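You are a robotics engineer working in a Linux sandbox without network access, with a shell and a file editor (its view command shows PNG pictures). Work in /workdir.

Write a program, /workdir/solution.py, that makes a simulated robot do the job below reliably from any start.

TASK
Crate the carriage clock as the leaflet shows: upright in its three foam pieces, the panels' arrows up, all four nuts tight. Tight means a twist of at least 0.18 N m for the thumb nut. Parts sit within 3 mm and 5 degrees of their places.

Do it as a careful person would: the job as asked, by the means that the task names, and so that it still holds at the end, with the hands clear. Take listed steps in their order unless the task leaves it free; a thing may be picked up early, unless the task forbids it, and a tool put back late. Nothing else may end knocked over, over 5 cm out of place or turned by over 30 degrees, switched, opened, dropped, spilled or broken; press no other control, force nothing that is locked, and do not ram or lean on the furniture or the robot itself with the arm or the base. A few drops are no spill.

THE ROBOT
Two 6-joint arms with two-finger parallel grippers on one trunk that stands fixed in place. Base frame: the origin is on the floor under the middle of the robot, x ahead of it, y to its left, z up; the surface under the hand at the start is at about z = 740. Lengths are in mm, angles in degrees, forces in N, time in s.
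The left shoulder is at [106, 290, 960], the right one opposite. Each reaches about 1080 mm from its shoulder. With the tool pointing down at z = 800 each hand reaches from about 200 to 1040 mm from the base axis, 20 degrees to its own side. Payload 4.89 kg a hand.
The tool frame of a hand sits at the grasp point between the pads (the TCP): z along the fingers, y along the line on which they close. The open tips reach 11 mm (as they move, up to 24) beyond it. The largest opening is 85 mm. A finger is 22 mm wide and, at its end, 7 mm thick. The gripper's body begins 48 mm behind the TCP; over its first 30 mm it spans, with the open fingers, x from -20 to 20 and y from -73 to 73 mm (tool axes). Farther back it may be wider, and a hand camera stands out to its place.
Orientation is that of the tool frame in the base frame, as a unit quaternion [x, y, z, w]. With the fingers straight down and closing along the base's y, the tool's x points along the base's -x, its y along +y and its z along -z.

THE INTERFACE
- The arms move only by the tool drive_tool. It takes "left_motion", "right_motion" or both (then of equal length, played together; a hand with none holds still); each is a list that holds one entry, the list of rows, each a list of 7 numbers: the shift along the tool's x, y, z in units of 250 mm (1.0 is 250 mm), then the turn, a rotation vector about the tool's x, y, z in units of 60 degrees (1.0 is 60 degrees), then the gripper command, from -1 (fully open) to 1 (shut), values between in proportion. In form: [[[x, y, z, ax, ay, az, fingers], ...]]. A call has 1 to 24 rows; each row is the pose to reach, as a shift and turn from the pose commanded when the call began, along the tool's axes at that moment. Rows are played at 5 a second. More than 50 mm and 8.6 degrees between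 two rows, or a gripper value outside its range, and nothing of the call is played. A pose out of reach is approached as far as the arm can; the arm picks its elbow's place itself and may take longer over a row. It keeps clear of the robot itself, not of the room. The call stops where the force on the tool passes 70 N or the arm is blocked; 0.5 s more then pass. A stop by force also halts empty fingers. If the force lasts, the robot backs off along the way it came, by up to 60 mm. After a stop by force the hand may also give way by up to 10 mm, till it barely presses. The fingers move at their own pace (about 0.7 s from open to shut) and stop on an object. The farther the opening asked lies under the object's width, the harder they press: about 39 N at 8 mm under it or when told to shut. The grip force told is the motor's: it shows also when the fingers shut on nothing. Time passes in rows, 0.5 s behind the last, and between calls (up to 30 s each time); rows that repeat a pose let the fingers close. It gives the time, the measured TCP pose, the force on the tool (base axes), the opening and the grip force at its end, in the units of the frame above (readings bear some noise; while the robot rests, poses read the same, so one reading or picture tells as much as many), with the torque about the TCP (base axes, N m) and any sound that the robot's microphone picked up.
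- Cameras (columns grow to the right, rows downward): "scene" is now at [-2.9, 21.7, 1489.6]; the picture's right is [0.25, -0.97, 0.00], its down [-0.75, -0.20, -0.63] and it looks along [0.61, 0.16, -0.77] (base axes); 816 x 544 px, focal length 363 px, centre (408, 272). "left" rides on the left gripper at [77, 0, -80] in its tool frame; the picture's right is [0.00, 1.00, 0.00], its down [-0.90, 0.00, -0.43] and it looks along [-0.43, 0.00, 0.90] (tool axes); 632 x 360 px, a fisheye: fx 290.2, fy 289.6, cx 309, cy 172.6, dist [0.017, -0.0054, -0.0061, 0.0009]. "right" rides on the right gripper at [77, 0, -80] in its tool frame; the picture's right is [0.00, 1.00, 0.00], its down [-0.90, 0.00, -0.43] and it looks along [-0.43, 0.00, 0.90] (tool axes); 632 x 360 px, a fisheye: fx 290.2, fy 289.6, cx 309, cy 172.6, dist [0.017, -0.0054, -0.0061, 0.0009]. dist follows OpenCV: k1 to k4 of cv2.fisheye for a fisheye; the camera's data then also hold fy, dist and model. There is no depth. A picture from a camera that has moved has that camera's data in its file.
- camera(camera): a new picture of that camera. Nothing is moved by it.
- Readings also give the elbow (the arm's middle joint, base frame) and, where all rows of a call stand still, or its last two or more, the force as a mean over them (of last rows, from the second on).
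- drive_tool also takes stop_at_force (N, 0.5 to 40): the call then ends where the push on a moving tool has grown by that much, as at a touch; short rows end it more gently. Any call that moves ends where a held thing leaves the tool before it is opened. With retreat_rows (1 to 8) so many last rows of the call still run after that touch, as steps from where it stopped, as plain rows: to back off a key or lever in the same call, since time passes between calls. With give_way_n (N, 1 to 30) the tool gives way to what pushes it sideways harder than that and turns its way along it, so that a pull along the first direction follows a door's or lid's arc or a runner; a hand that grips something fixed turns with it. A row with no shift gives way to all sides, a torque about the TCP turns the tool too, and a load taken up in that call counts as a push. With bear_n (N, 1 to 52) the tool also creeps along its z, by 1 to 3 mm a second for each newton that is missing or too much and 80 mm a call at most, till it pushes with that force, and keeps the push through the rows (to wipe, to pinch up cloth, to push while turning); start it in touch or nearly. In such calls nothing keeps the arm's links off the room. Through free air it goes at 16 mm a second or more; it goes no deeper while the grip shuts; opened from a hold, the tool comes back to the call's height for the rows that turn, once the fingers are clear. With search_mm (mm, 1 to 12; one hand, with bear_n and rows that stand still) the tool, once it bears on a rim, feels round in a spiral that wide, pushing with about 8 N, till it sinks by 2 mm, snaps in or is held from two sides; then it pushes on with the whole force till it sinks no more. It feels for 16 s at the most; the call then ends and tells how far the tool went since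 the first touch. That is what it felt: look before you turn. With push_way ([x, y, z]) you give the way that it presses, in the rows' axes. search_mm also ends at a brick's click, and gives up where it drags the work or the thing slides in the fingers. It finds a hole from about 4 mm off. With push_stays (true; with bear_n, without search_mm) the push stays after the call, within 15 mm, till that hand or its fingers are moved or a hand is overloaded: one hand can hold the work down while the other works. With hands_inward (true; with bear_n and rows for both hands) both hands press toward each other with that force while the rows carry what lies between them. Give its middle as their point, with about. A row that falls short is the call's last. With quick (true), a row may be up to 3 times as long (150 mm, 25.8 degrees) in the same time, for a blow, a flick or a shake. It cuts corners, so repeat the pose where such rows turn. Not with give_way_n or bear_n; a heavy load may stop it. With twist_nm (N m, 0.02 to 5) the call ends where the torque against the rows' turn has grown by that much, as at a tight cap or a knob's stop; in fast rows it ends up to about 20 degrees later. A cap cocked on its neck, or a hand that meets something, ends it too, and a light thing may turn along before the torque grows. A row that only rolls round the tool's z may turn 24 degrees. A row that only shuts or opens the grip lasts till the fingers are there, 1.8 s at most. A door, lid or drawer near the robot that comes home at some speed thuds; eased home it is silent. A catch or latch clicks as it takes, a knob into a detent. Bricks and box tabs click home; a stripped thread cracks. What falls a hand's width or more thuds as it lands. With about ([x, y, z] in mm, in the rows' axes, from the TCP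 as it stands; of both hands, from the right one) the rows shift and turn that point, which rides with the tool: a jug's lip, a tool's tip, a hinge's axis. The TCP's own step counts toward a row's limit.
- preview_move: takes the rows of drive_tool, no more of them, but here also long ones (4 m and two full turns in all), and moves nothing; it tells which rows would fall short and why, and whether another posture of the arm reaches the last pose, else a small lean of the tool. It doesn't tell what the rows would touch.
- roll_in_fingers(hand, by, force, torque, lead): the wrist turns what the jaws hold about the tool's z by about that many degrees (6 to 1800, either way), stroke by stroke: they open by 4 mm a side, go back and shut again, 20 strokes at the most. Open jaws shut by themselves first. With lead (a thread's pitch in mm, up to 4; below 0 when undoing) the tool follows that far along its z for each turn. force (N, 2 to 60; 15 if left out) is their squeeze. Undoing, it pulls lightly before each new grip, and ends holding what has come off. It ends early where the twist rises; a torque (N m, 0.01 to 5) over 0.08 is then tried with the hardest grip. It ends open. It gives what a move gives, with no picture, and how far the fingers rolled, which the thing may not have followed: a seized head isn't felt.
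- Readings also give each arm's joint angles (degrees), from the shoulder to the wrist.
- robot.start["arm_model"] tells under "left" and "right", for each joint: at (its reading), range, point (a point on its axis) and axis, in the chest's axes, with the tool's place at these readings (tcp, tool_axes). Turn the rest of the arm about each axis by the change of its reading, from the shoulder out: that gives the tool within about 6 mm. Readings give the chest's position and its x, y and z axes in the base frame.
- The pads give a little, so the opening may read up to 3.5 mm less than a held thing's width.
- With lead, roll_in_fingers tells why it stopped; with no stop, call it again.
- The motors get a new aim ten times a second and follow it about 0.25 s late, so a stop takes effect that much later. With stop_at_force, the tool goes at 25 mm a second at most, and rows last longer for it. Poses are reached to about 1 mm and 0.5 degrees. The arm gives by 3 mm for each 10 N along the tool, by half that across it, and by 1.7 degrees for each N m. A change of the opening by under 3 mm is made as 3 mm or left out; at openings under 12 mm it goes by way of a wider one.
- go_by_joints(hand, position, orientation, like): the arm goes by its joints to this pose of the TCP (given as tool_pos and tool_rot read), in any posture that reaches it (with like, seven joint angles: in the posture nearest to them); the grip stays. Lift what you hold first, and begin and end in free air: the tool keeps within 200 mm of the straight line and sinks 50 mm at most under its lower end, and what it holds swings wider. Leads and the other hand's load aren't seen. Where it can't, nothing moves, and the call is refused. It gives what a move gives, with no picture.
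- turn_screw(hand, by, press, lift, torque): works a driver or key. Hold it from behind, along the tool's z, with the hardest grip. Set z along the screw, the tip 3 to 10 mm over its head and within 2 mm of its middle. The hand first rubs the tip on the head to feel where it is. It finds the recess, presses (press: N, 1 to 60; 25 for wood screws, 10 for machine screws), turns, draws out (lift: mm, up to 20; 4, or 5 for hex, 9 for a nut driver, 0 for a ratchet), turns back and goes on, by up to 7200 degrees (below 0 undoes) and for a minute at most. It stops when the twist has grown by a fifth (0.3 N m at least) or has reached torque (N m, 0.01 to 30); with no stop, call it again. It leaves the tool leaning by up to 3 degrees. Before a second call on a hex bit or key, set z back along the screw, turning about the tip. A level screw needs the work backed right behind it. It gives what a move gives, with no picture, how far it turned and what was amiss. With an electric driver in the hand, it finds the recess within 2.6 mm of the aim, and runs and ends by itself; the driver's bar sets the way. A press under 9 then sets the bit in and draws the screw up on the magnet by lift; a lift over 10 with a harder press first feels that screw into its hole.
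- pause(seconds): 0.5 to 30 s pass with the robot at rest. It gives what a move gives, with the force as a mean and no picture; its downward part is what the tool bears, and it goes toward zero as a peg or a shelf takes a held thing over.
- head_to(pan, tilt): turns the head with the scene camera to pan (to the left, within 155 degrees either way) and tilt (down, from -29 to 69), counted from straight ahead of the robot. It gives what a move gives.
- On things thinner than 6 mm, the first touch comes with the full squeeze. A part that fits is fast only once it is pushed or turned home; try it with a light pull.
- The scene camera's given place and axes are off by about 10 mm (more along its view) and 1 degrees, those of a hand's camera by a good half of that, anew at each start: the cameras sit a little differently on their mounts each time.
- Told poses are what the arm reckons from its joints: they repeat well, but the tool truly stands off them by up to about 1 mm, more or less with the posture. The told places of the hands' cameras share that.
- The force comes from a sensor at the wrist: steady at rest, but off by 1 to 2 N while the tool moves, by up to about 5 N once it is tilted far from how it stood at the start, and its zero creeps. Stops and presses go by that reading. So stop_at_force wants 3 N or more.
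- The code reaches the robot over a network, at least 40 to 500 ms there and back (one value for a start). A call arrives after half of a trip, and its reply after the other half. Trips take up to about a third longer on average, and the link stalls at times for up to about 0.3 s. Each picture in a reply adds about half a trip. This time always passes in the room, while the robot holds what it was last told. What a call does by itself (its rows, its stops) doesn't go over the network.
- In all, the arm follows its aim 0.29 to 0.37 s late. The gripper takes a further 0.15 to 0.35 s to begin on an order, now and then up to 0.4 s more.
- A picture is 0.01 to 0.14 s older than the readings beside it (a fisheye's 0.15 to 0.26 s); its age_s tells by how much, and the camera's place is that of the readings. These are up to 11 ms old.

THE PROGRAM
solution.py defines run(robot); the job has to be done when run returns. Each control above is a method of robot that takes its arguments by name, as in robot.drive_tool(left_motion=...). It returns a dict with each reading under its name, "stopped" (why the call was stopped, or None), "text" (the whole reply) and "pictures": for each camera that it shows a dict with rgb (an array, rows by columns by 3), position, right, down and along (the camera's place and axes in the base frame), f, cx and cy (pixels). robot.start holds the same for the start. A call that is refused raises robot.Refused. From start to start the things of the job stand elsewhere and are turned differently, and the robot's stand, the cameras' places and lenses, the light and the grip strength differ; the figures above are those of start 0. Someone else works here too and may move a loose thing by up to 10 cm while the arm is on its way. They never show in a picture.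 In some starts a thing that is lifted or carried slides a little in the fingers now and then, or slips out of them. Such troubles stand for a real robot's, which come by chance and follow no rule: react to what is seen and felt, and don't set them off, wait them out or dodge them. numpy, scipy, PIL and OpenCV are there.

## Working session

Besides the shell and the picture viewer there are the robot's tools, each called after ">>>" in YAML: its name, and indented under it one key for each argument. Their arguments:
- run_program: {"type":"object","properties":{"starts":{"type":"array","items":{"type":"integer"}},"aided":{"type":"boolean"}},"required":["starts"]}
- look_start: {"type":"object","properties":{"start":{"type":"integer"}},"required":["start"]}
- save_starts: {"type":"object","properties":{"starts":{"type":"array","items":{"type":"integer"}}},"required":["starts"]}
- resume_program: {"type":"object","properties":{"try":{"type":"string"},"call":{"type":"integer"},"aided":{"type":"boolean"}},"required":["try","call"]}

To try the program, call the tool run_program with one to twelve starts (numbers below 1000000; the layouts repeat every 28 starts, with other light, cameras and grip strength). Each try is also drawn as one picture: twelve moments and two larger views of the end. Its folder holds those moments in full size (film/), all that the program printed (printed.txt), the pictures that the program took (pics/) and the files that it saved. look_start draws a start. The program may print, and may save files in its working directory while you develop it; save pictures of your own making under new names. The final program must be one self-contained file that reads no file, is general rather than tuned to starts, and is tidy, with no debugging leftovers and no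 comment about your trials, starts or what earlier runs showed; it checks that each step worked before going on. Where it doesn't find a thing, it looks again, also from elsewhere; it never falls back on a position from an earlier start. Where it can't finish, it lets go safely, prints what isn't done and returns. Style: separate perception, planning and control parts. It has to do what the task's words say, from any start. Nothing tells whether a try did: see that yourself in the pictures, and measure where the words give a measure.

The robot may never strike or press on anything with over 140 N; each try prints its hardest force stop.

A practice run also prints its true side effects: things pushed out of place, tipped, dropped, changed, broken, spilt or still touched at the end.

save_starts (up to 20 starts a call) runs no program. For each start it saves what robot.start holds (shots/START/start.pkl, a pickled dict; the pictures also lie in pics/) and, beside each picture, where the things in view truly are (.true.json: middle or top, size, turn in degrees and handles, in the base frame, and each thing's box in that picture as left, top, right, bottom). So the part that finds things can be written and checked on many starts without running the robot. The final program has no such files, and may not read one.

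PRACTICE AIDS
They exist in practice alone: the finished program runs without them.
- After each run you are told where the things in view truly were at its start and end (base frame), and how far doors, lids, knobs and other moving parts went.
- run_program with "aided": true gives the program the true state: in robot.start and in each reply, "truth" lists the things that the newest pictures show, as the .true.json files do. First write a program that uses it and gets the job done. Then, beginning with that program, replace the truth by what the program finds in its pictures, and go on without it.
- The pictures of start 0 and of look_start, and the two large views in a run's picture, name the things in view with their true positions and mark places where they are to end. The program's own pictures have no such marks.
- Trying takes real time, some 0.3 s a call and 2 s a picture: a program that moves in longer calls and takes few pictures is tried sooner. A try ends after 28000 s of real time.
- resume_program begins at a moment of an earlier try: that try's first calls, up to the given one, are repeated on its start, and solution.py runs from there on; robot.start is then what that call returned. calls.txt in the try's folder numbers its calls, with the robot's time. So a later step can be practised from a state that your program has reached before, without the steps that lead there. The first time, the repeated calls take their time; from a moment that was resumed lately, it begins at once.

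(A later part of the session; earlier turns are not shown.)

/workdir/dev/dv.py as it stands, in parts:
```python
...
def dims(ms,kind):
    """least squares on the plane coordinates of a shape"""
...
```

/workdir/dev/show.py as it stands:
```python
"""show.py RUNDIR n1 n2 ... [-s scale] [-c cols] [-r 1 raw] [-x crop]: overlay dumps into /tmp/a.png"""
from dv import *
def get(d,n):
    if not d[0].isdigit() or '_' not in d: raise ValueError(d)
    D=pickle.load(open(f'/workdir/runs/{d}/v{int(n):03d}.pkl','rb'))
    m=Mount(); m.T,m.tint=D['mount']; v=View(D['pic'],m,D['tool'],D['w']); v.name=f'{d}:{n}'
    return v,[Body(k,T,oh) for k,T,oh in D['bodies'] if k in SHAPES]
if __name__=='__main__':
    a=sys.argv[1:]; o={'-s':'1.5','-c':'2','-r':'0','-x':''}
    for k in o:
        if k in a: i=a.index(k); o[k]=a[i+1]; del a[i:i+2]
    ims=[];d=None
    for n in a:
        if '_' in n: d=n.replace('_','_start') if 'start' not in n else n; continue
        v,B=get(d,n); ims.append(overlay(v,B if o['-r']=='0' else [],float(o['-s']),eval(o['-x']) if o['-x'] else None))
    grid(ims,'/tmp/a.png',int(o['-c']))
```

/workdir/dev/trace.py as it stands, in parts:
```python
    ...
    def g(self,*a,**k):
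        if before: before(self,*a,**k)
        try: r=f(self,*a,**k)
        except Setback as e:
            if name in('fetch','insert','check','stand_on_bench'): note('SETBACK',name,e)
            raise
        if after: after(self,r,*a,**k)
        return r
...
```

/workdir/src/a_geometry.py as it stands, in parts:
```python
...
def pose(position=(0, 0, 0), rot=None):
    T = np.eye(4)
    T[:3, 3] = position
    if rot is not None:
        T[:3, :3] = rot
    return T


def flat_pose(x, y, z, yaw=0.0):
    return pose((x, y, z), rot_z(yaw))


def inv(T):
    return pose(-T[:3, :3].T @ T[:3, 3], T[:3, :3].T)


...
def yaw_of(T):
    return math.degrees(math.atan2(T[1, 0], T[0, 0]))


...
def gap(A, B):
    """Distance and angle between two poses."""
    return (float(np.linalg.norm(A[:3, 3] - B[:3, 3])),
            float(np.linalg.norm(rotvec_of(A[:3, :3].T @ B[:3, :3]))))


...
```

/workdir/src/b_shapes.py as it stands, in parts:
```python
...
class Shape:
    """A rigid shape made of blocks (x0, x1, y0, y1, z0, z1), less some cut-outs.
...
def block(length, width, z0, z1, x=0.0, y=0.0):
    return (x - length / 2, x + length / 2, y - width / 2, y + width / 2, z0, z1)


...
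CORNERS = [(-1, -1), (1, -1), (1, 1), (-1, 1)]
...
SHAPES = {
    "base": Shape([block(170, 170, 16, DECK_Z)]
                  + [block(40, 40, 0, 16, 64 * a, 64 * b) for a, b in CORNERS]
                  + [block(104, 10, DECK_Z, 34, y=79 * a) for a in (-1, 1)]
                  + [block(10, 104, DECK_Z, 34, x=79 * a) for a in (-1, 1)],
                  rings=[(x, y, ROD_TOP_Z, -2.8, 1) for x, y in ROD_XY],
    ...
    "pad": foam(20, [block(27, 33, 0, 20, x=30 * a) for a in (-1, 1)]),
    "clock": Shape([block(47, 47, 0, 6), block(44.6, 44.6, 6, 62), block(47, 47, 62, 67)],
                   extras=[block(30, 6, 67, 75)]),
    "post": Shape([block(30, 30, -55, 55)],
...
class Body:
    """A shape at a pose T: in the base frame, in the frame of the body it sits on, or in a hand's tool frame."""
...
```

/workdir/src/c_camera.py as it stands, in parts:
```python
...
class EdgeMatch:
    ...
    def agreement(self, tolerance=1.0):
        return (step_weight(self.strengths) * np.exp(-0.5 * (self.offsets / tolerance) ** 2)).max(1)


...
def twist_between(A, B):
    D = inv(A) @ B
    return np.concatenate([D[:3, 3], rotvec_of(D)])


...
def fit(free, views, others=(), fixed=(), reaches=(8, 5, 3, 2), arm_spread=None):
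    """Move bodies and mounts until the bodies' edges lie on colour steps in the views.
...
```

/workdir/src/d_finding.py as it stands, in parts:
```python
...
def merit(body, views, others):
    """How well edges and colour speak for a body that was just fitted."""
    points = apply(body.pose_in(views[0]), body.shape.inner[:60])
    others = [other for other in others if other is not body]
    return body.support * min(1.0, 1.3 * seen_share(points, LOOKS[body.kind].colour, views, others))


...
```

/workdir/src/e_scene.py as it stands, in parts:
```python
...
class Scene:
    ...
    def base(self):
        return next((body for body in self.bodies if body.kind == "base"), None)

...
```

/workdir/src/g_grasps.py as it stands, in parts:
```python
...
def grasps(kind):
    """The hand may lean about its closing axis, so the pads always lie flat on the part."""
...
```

View /tmp/a.png

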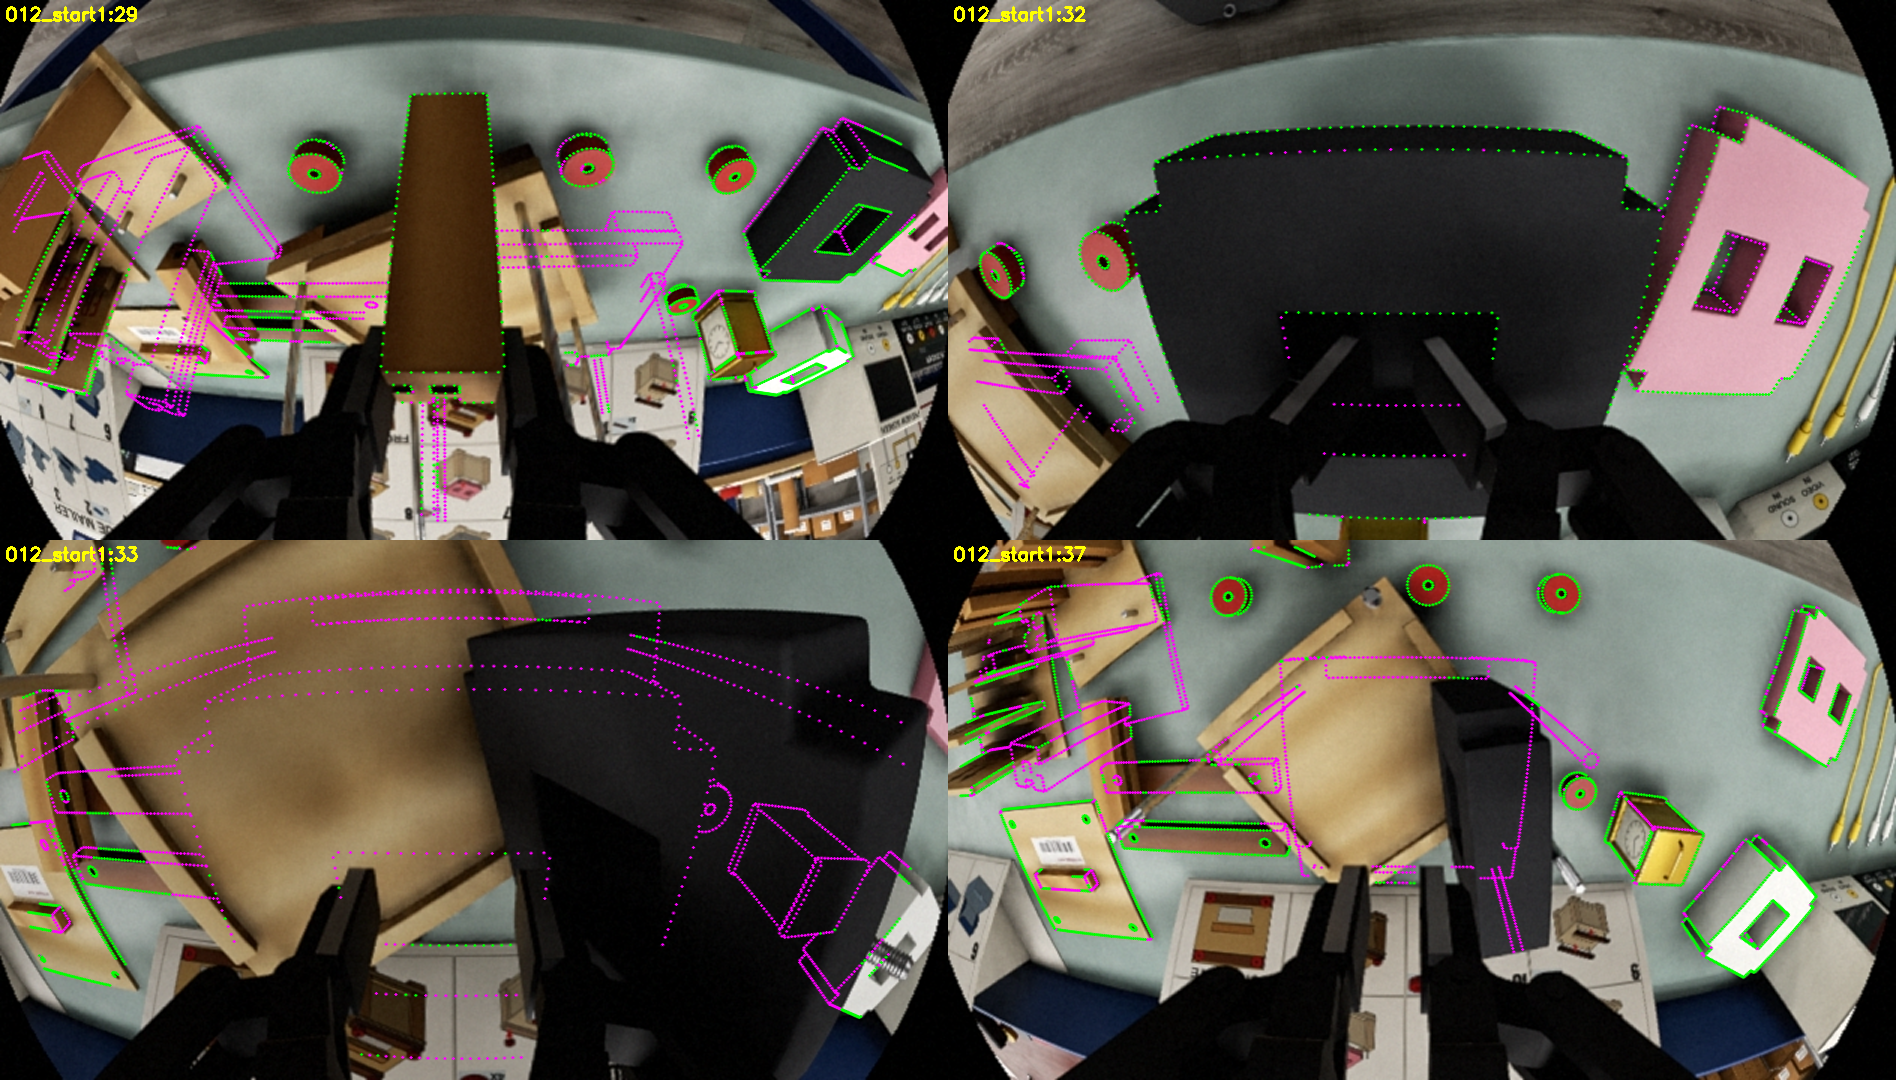

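```bash
cd /workdir && dev/lg 012 1 | head -24; dev/py dev/show.py 012_1 25 26 27 28 -s 1.5 -c 2
```

```text
===== 0 cradle call 37 t 31.9 real 128
== plan post left bench [410.  40. 795.] [509 -31 775] tilt 72 lean -30 heading 84 open 48 48 cost 0
   #38 drive l  18 t 66.1 [532.8 93.9 971.2] F [-0.1 0.5 -0.3] w 85.1 0.1  
  view 25 l
  crate [0.74] 798 [-1.    0.53 -0.54 -0.01 -0.16 -0.04]
   #40 drive l  11 t 69.1 [500.2 89.3 964.8] F [-1.8 0.4 0.1] w 48.5 0.1  
   #41 drive l  10 t 71.8 [473.0 86.0 960.2] F [-4.2 0.5 -0.3] w 48.5 0.0  
   #42 drive l  9 t 74.2 [473.0 85.8 869.2] F [-4.3 0.5 0.3] w 48.5 0.0  
  view 26 l
  track post [0.73] [ 0.84  1.45  0.2  -0.72 -0.41 -0.66]
   #44 drive l {'saf': 4.0} 2 t 77.2 [488.2 53.0 829.4] F [-4.4 0.8 0.2] w 48.5 0.1  
  view 27 l
  track post [0.74] [-0.01 -0.28  0.35  0.02  0.02  0.13]
   #46 drive l {'saf': 4.0} 7 t 79.9 [500.0 26.1 799.6] F [-4.1 0.7 -0.1] w 48.5 0.0  
  short [-0.27  0.02  0.36]
   #47 drive l  2 t 81.4 [500.0 25.9 799.7] F [-3.0 -0.3 0.8] w 30.3 34.0  
   #48 drive l {'saf': 25} 4 t 83.3 [499.8 26.1 831.4] F [-4.2 0.7 -5.2] w 30.0 33.4  
  view 28 l
  load post [0.74] [-0.02  0.22 -1.08  1.14 -0.8  -0.7 ]
   #50 drive l  7 t 85.7 [499.2 25.4 1000.5] F [-4.6 0.5 -5.1] w 30.0 33.7  
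   #51 drive l  11 t 88.5 [447.3 33.1 1000.6] F [-2.2 0.4 0.2] w 30.0 33.8  
   #52 drive l  10 t 91.2 [404.1 40.3 1000.1] F [-0.6 0.2 1.0] w 30.0 34.3  
   #53 drive l  10 t 93.8 [404.8 40.0 881.1] F [-1.1 0.3 1.5] w 30.0 33.6  
  view 29 l
```

View /tmp/a.png

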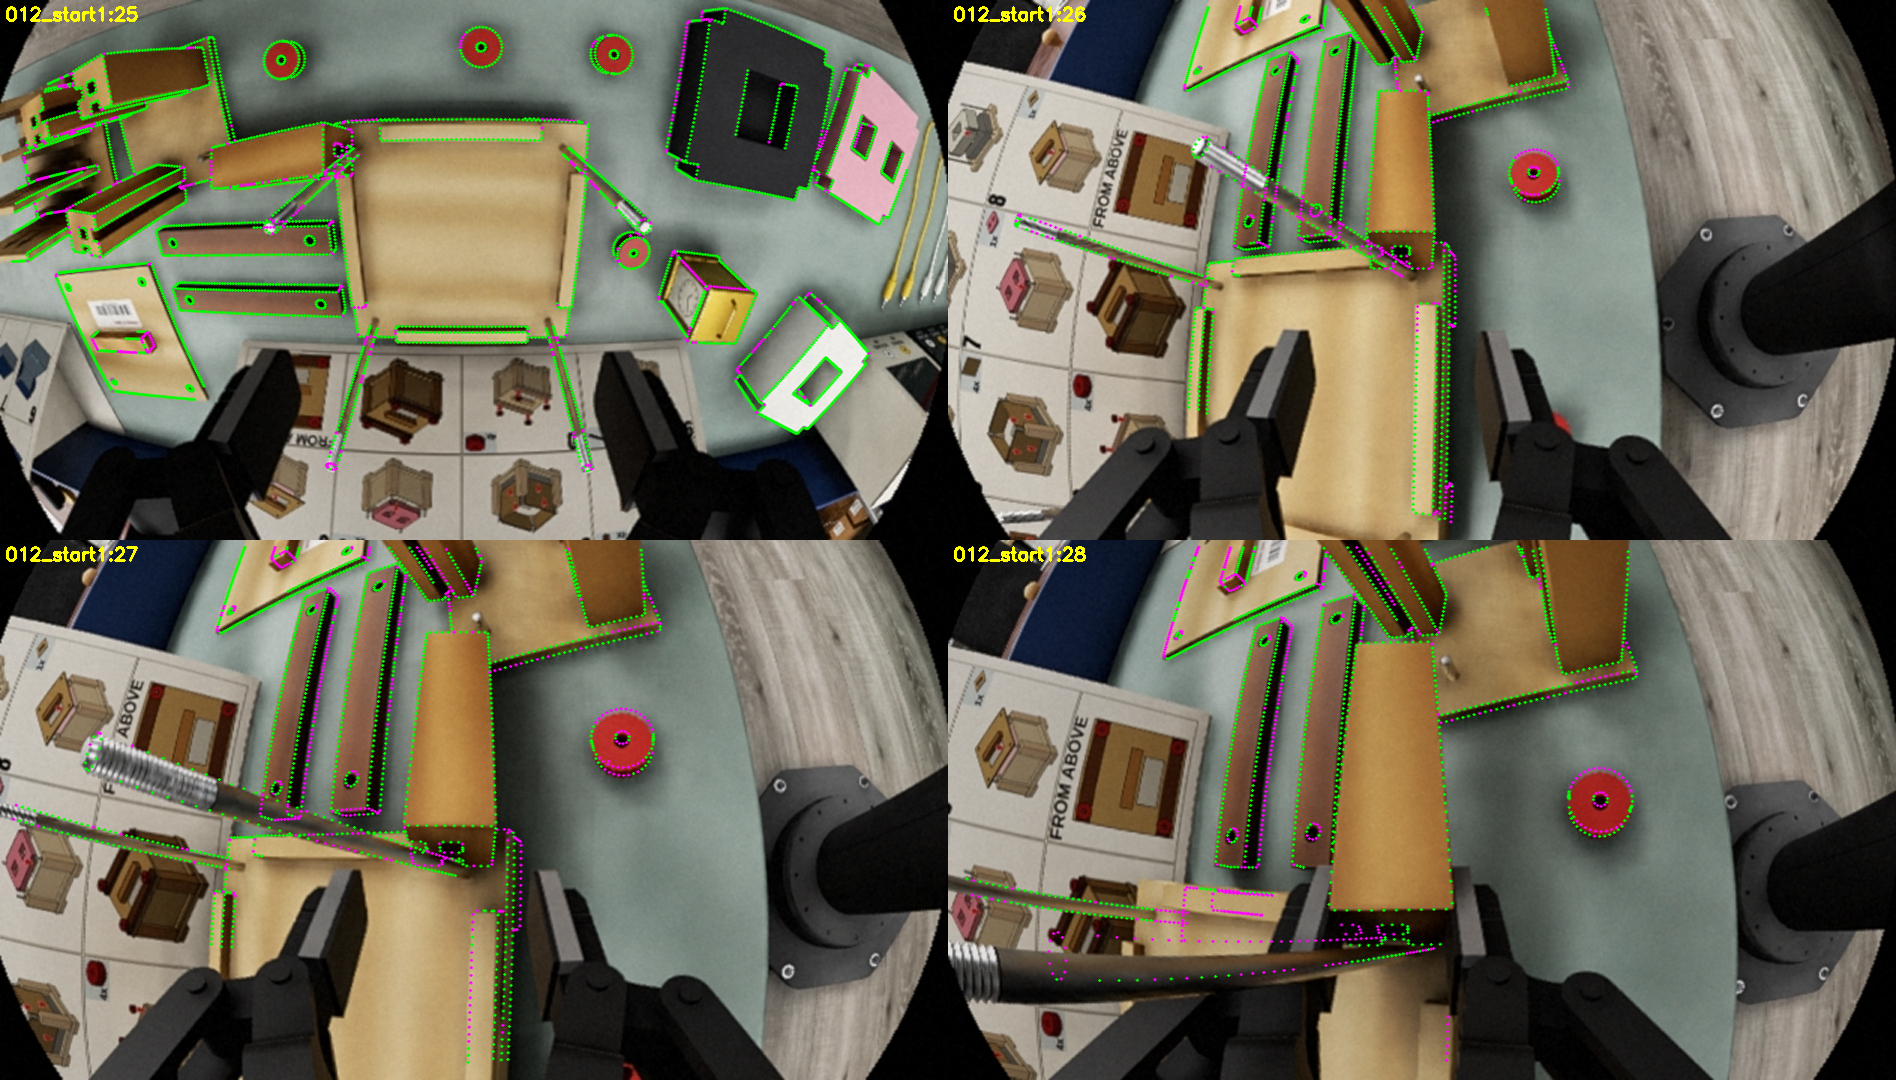

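```bash
cd /workdir
cat > /tmp/t1.py <<'EOF'
from show import *
from e_scene import *
import b_shapes
S={'old':SHAPES['clock'],
 'rods':Shape([block(47,47,0,6),block(47,47,62,67),block(41,41,6,62)],rods=[(19.7*a,19.7*b,8,60,2.6) for a,b in CORNERS],extras=[block(30,6,67,75)]),
}
for name,sh in S.items():
  MS=[]
  for d,ns in (('012_start9',(33,34)),('012_start12',(32,33)),('012_start23',(56,57)),('012_start23',(67,68)),('012_start6',(37,38)),('012_start14',(79,80))):
    vs=[get(d,n) for n in ns]; B=vs[-1][1]; V=[v for v,_ in vs]
    c=[b for b in B if b.kind=='clock'][0]; c.shape=sh; c.T=flat_pose(*c.T[:2,3],740,yaw_of(c.T))
    MS+=fit({c:(3,3,.02,.02,.02,3)},V,B,reaches=(4,3,2)); print(name,d,c.T[:2,3],round(yaw_of(c.T),1),round(c.support,2),round(merit(c,V,B),2))
  dims(MS,'clock')
  acc={}
  for m in MS:
    for ix,a,o,st in zip(m.index,m.agreement(),m.offsets,m.strengths):
        p=sh.points[ix]; key=('rod' if sh.bulge[ix] else 'v' if abs(sh.tangents[ix,2])>.5 else 'z%g'%p[2], round(float(np.abs(p[:2]).max()),1)); acc.setdefault(key,[]).append(a)
  print({k:(len(v),round(float(np.mean(v)),2)) for k,v in acc.items()})
EOF
dev/py /tmp/t1.py
```

```text
old 012_start9 [632.55 287.85] 121.3 0.66 0.66
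old 012_start12 [667.43 267.54] 159.9 0.77 0.77
old 012_start23 [649.99 405.52] 97.4 0.67 0.67
old 012_start23 [540.08 339.05] -179.7 0.66 0.64
old 012_start6 [760.33 479.44] 18.2 0.71 0.71
old 012_start14 [961.86 461.81] -2.2 0.65 0.65
clock x22.3>22.3(0.1) x23.5>23.4(0.0) y22.3>22.4(0.1) y23.5>23.5(0.0) z0>0.9(0.2) z6>6.2(0.2) z62>62.5(0.1) z67>66.8(0.1)
{('z6', 23.5): (115, 0.61), ('z67', 23.5): (688, 0.77), ('z0', 23.5): (192, 0.66), ('z62', 23.5): (192, 0.41), ('v', 22.3): (432, 0.76), ('v', 23.5): (89, 0.61), ('z62', 22.3): (30, 0.66), ('z6', 22.3): (4, 0.23)}
rods 012_start9 [632.56 287.64] 121.5 0.52 0.52
rods 012_start12 [667.32 267.64] 160.2 0.59 0.59
rods 012_start23 [649.79 405.55] 98.0 0.56 0.56
rods 012_start23 [539.9  339.14] 180.0 0.49 0.49
rods 012_start6 [760.34 479.37] 18.1 0.57 0.57
rods 012_start14 [961.9  462.11] -1.9 0.5 0.46
clock x20.5>20.5(0.1) x23.5>23.5(0.0) y20.5>20.2(0.1) y23.5>23.4(0.0) z0>0.9(0.2) z6>5.9(0.2) z62>62.7(0.1) z67>66.7(0.1)
{('z6', 23.5): (182, 0.52), ('z67', 23.5): (688, 0.76), ('z0', 23.5): (192, 0.67), ('z6', 20.5): (175, 0.62), ('z62', 23.5): (192, 0.43), ('v', 20.5): (401, 0.25), ('v', 23.5): (89, 0.57), ('rod', 19.7): (378, 0.43)}
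```

```bash
cd /workdir && sed -i 's/"clock": Shape(\[block(47, 47, 0, 6), block(44.6, 44.6, 6, 62), block(47, 47, 62, 67)\],/"clock": Shape([block(47, 47, 0.9, 6), block(44.6, 44.6, 6, 62.5), block(47, 47, 62.5, 66.8)],/; s/extras=\[block(30, 6, 67, 75)\]),/extras=[block(44, 44, 0, 1), block(30, 6, 66.8, 75)]),/' src/b_shapes.py && cat > /tmp/t2.py <<'EOF'
from show import *
from g_grasps import *
import e_scene
def cov(body,s):
    back = inv(body.T); carry = block_diag(back[:3, :3], back[:3, :3]); carry[:3, 3:] = np.radians(np.cross(back[:3, 3], back[:3, :3].T).T)
    return carry @ np.diag(np.square(s)) @ carry.T
for d,ns,short in (('012_start9',(35,36,37,38),(-.02,0,-.31)),('012_start12',(34,35,36,37),(-.19,0,.36)),('012_start23',(58,59,60,61),(.37,0,-.55)),('012_start23',(69,70,71,72),(-.27,0,.03)),('012_start6',(39,40,41,42),(.15,0,.05)),('012_start14',(81,82,83),(.1,0,-.06))):
  A=None
  for n in ns:
    v,B=get(d,n); L=B.pop()
    if A is None: A=inv(min(grasps('clock'),key=lambda g:sum(gap(inv(g.T),L.T))).T@pose(short))
    L.T=A; fit({L:cov(L,(.3,.1,.01,.01,.01,.01))},[v],B,reaches=(5,3,2)); m0=merit(L,[v],B); o=twist_between(pose(),L.T@inv(A))
    L.T=A; fit({L:cov(L,(2,.1,2,.05,3,.05))},[v],B,reaches=(10,6,3,2)); m1=merit(L,[v],B)
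    print(d,n,round(m0,2),round(L.support,2),o[:3],round(m1,2),twist_between(pose(),L.T@inv(A)))
print('seated')
for d,n in (('012_start6',43),('012_start6',44),('012_start6',51),('012_start9',39),('012_start12',38),('012_start23',62),('012_start14',84)):
    v,B=get(d,n); base=[b for b in B if b.kind=='base'][0]; B=[b for b in B if b.kind!='clock']
    c=Body('clock',base.T@flat_pose(0,0,38)); T0=c.T
    fit({c:(1,1,.02,.02,.02,1)},[v],B,reaches=(5,3,2)); print(d,n,round(c.support,2),round(merit(c,[v],B),2),twist_between(T0,c.T))
EOF
dev/py /tmp/t2.py
```

```text
012_start9 35 0.57 0.6 [-0.66  0.02 -0.  ] 0.6 [-0.22 -0.03 -0.65 -0.   -0.34 -0.  ]
012_start9 36 0.51 0.52 [-0.54  0.01 -0.  ] 0.52 [-1.35  0.02  0.59  0.   -1.38 -0.  ]
012_start9 37 0.47 0.49 [-0.54 -0.02 -0.  ] 0.49 [-0.14 -0.07 -0.6   0.01 -0.22 -0.01]
012_start9 38 0.49 0.48 [-0.6  -0.04 -0.  ] 0.48 [-1.91 -0.03  0.9   0.01 -1.12 -0.01]
012_start12 34 0.68 0.68 [-0.11 -0.01  0.  ] 0.67 [-0.26 -0.    0.2   0.    0.1   0.  ]
012_start12 35 0.51 0.52 [-0.06 -0.01  0.  ] 0.51 [-0.41  0.03  0.41  0.01 -0.27 -0.01]
012_start12 36 0.49 0.52 [-0.08  0.05  0.  ] 0.52 [-0.37  0.05  0.33  0.01 -0.3  -0.01]
012_start12 37 0.48 0.53 [-0.05 -0.02  0.  ] 0.53 [-0.74  0.02  0.9   0.01 -0.29 -0.01]
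012_start23 58 0.55 0.61 [-0.75  0.03 -0.  ] 0.61 [ 0.84 -0.05 -1.03  0.   -1.39 -0.  ]
012_start23 59 0.44 0.61 [ 0.27  0.02 -0.  ] 0.61 [ 0.39  0.08 -0.7   0.   -1.16 -0.01]
012_start23 60 0.42 0.57 [ 0.26  0.02 -0.  ] 0.57 [ 0.39  0.05 -0.7   0.01 -1.12 -0.01]
012_start23 61 0.38 0.54 [ 0.24  0.02 -0.  ] 0.54 [ 0.33  0.03 -0.65  0.01 -1.2  -0.01]
012_start23 69 0.57 0.61 [-0.03  0.06 -0.  ] 0.61 [-0.21  0.05 -0.08 -0.01 -0.56  0.01]
012_start23 70 0.47 0.57 [ 0.42 -0.08  0.  ] 0.57 [-0.48  0.06  0.7  -0.   -0.85  0.01]
012_start23 71 0.44 0.54 [ 0.39 -0.06 -0.  ] 0.54 [-0.54  0.04  0.73 -0.   -0.78  0.01]
012_start23 72 0.46 0.56 [ 0.43 -0.04 -0.  ] 0.56 [-0.43  0.02  0.65  0.   -0.87  0.01]
012_start6 39 0.57 0.64 [-0.13 -0.02 -0.  ] 0.64 [-0.86 -0.01  0.66  0.   -0.44  0.  ]
012_start6 40 0.49 0.5 [-0.36  0.01 -0.  ] 0.5 [-1.28 -0.    0.97 -0.   -0.32 -0.01]
012_start6 41 0.46 0.5 [-0.4  -0.01  0.  ] 0.49 [-1.24 -0.02  0.92  0.01 -0.29 -0.01]
012_start6 42 0.46 0.47 [-0.39  0.02 -0.  ] 0.47 [-1.19 -0.    0.86  0.   -0.27 -0.01]
012_start14 81 0.42 0.62 [ 0.11 -0.02 -0.  ] 0.52 [-1.08 -0.05  0.78 -0.   -1.25 -0.  ]
012_start14 82 0.29 0.48 [-0.34 -0.04 -0.  ] 0.32 [-0.2   0.02 -0.53  0.    0.34  0.  ]
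012_start14 83 0.23 0.46 [-0.34 -0.05 -0.  ] 0.31 [-3.04 -0.04  3.53 -0.    2.77  0.01]
seated
012_start6 43 0.44 0.37 [-0.26  0.25 -0.   -0.   -0.    0.28]
012_start6 44 0.57 0.35 [-0.34 -2.28 -0.    0.   -0.    0.19]
012_start6 51 0.6 0.38 [-0.36 -2.4  -0.    0.   -0.    0.3 ]
012_start9 39 0.27 0.25 [ 1.6  -3.24  0.    0.    0.   -1.04]
012_start12 38 0.39 0.2 [-0.21  0.3  -0.   -0.   -0.    0.36]
012_start23 62 0.28 0.28 [-3.   -1.72  0.    0.   -0.   -0.16]
012_start14 84 0.61 0.59 [-0.17 -1.4  -0.   -0.   -0.    0.1 ]
```

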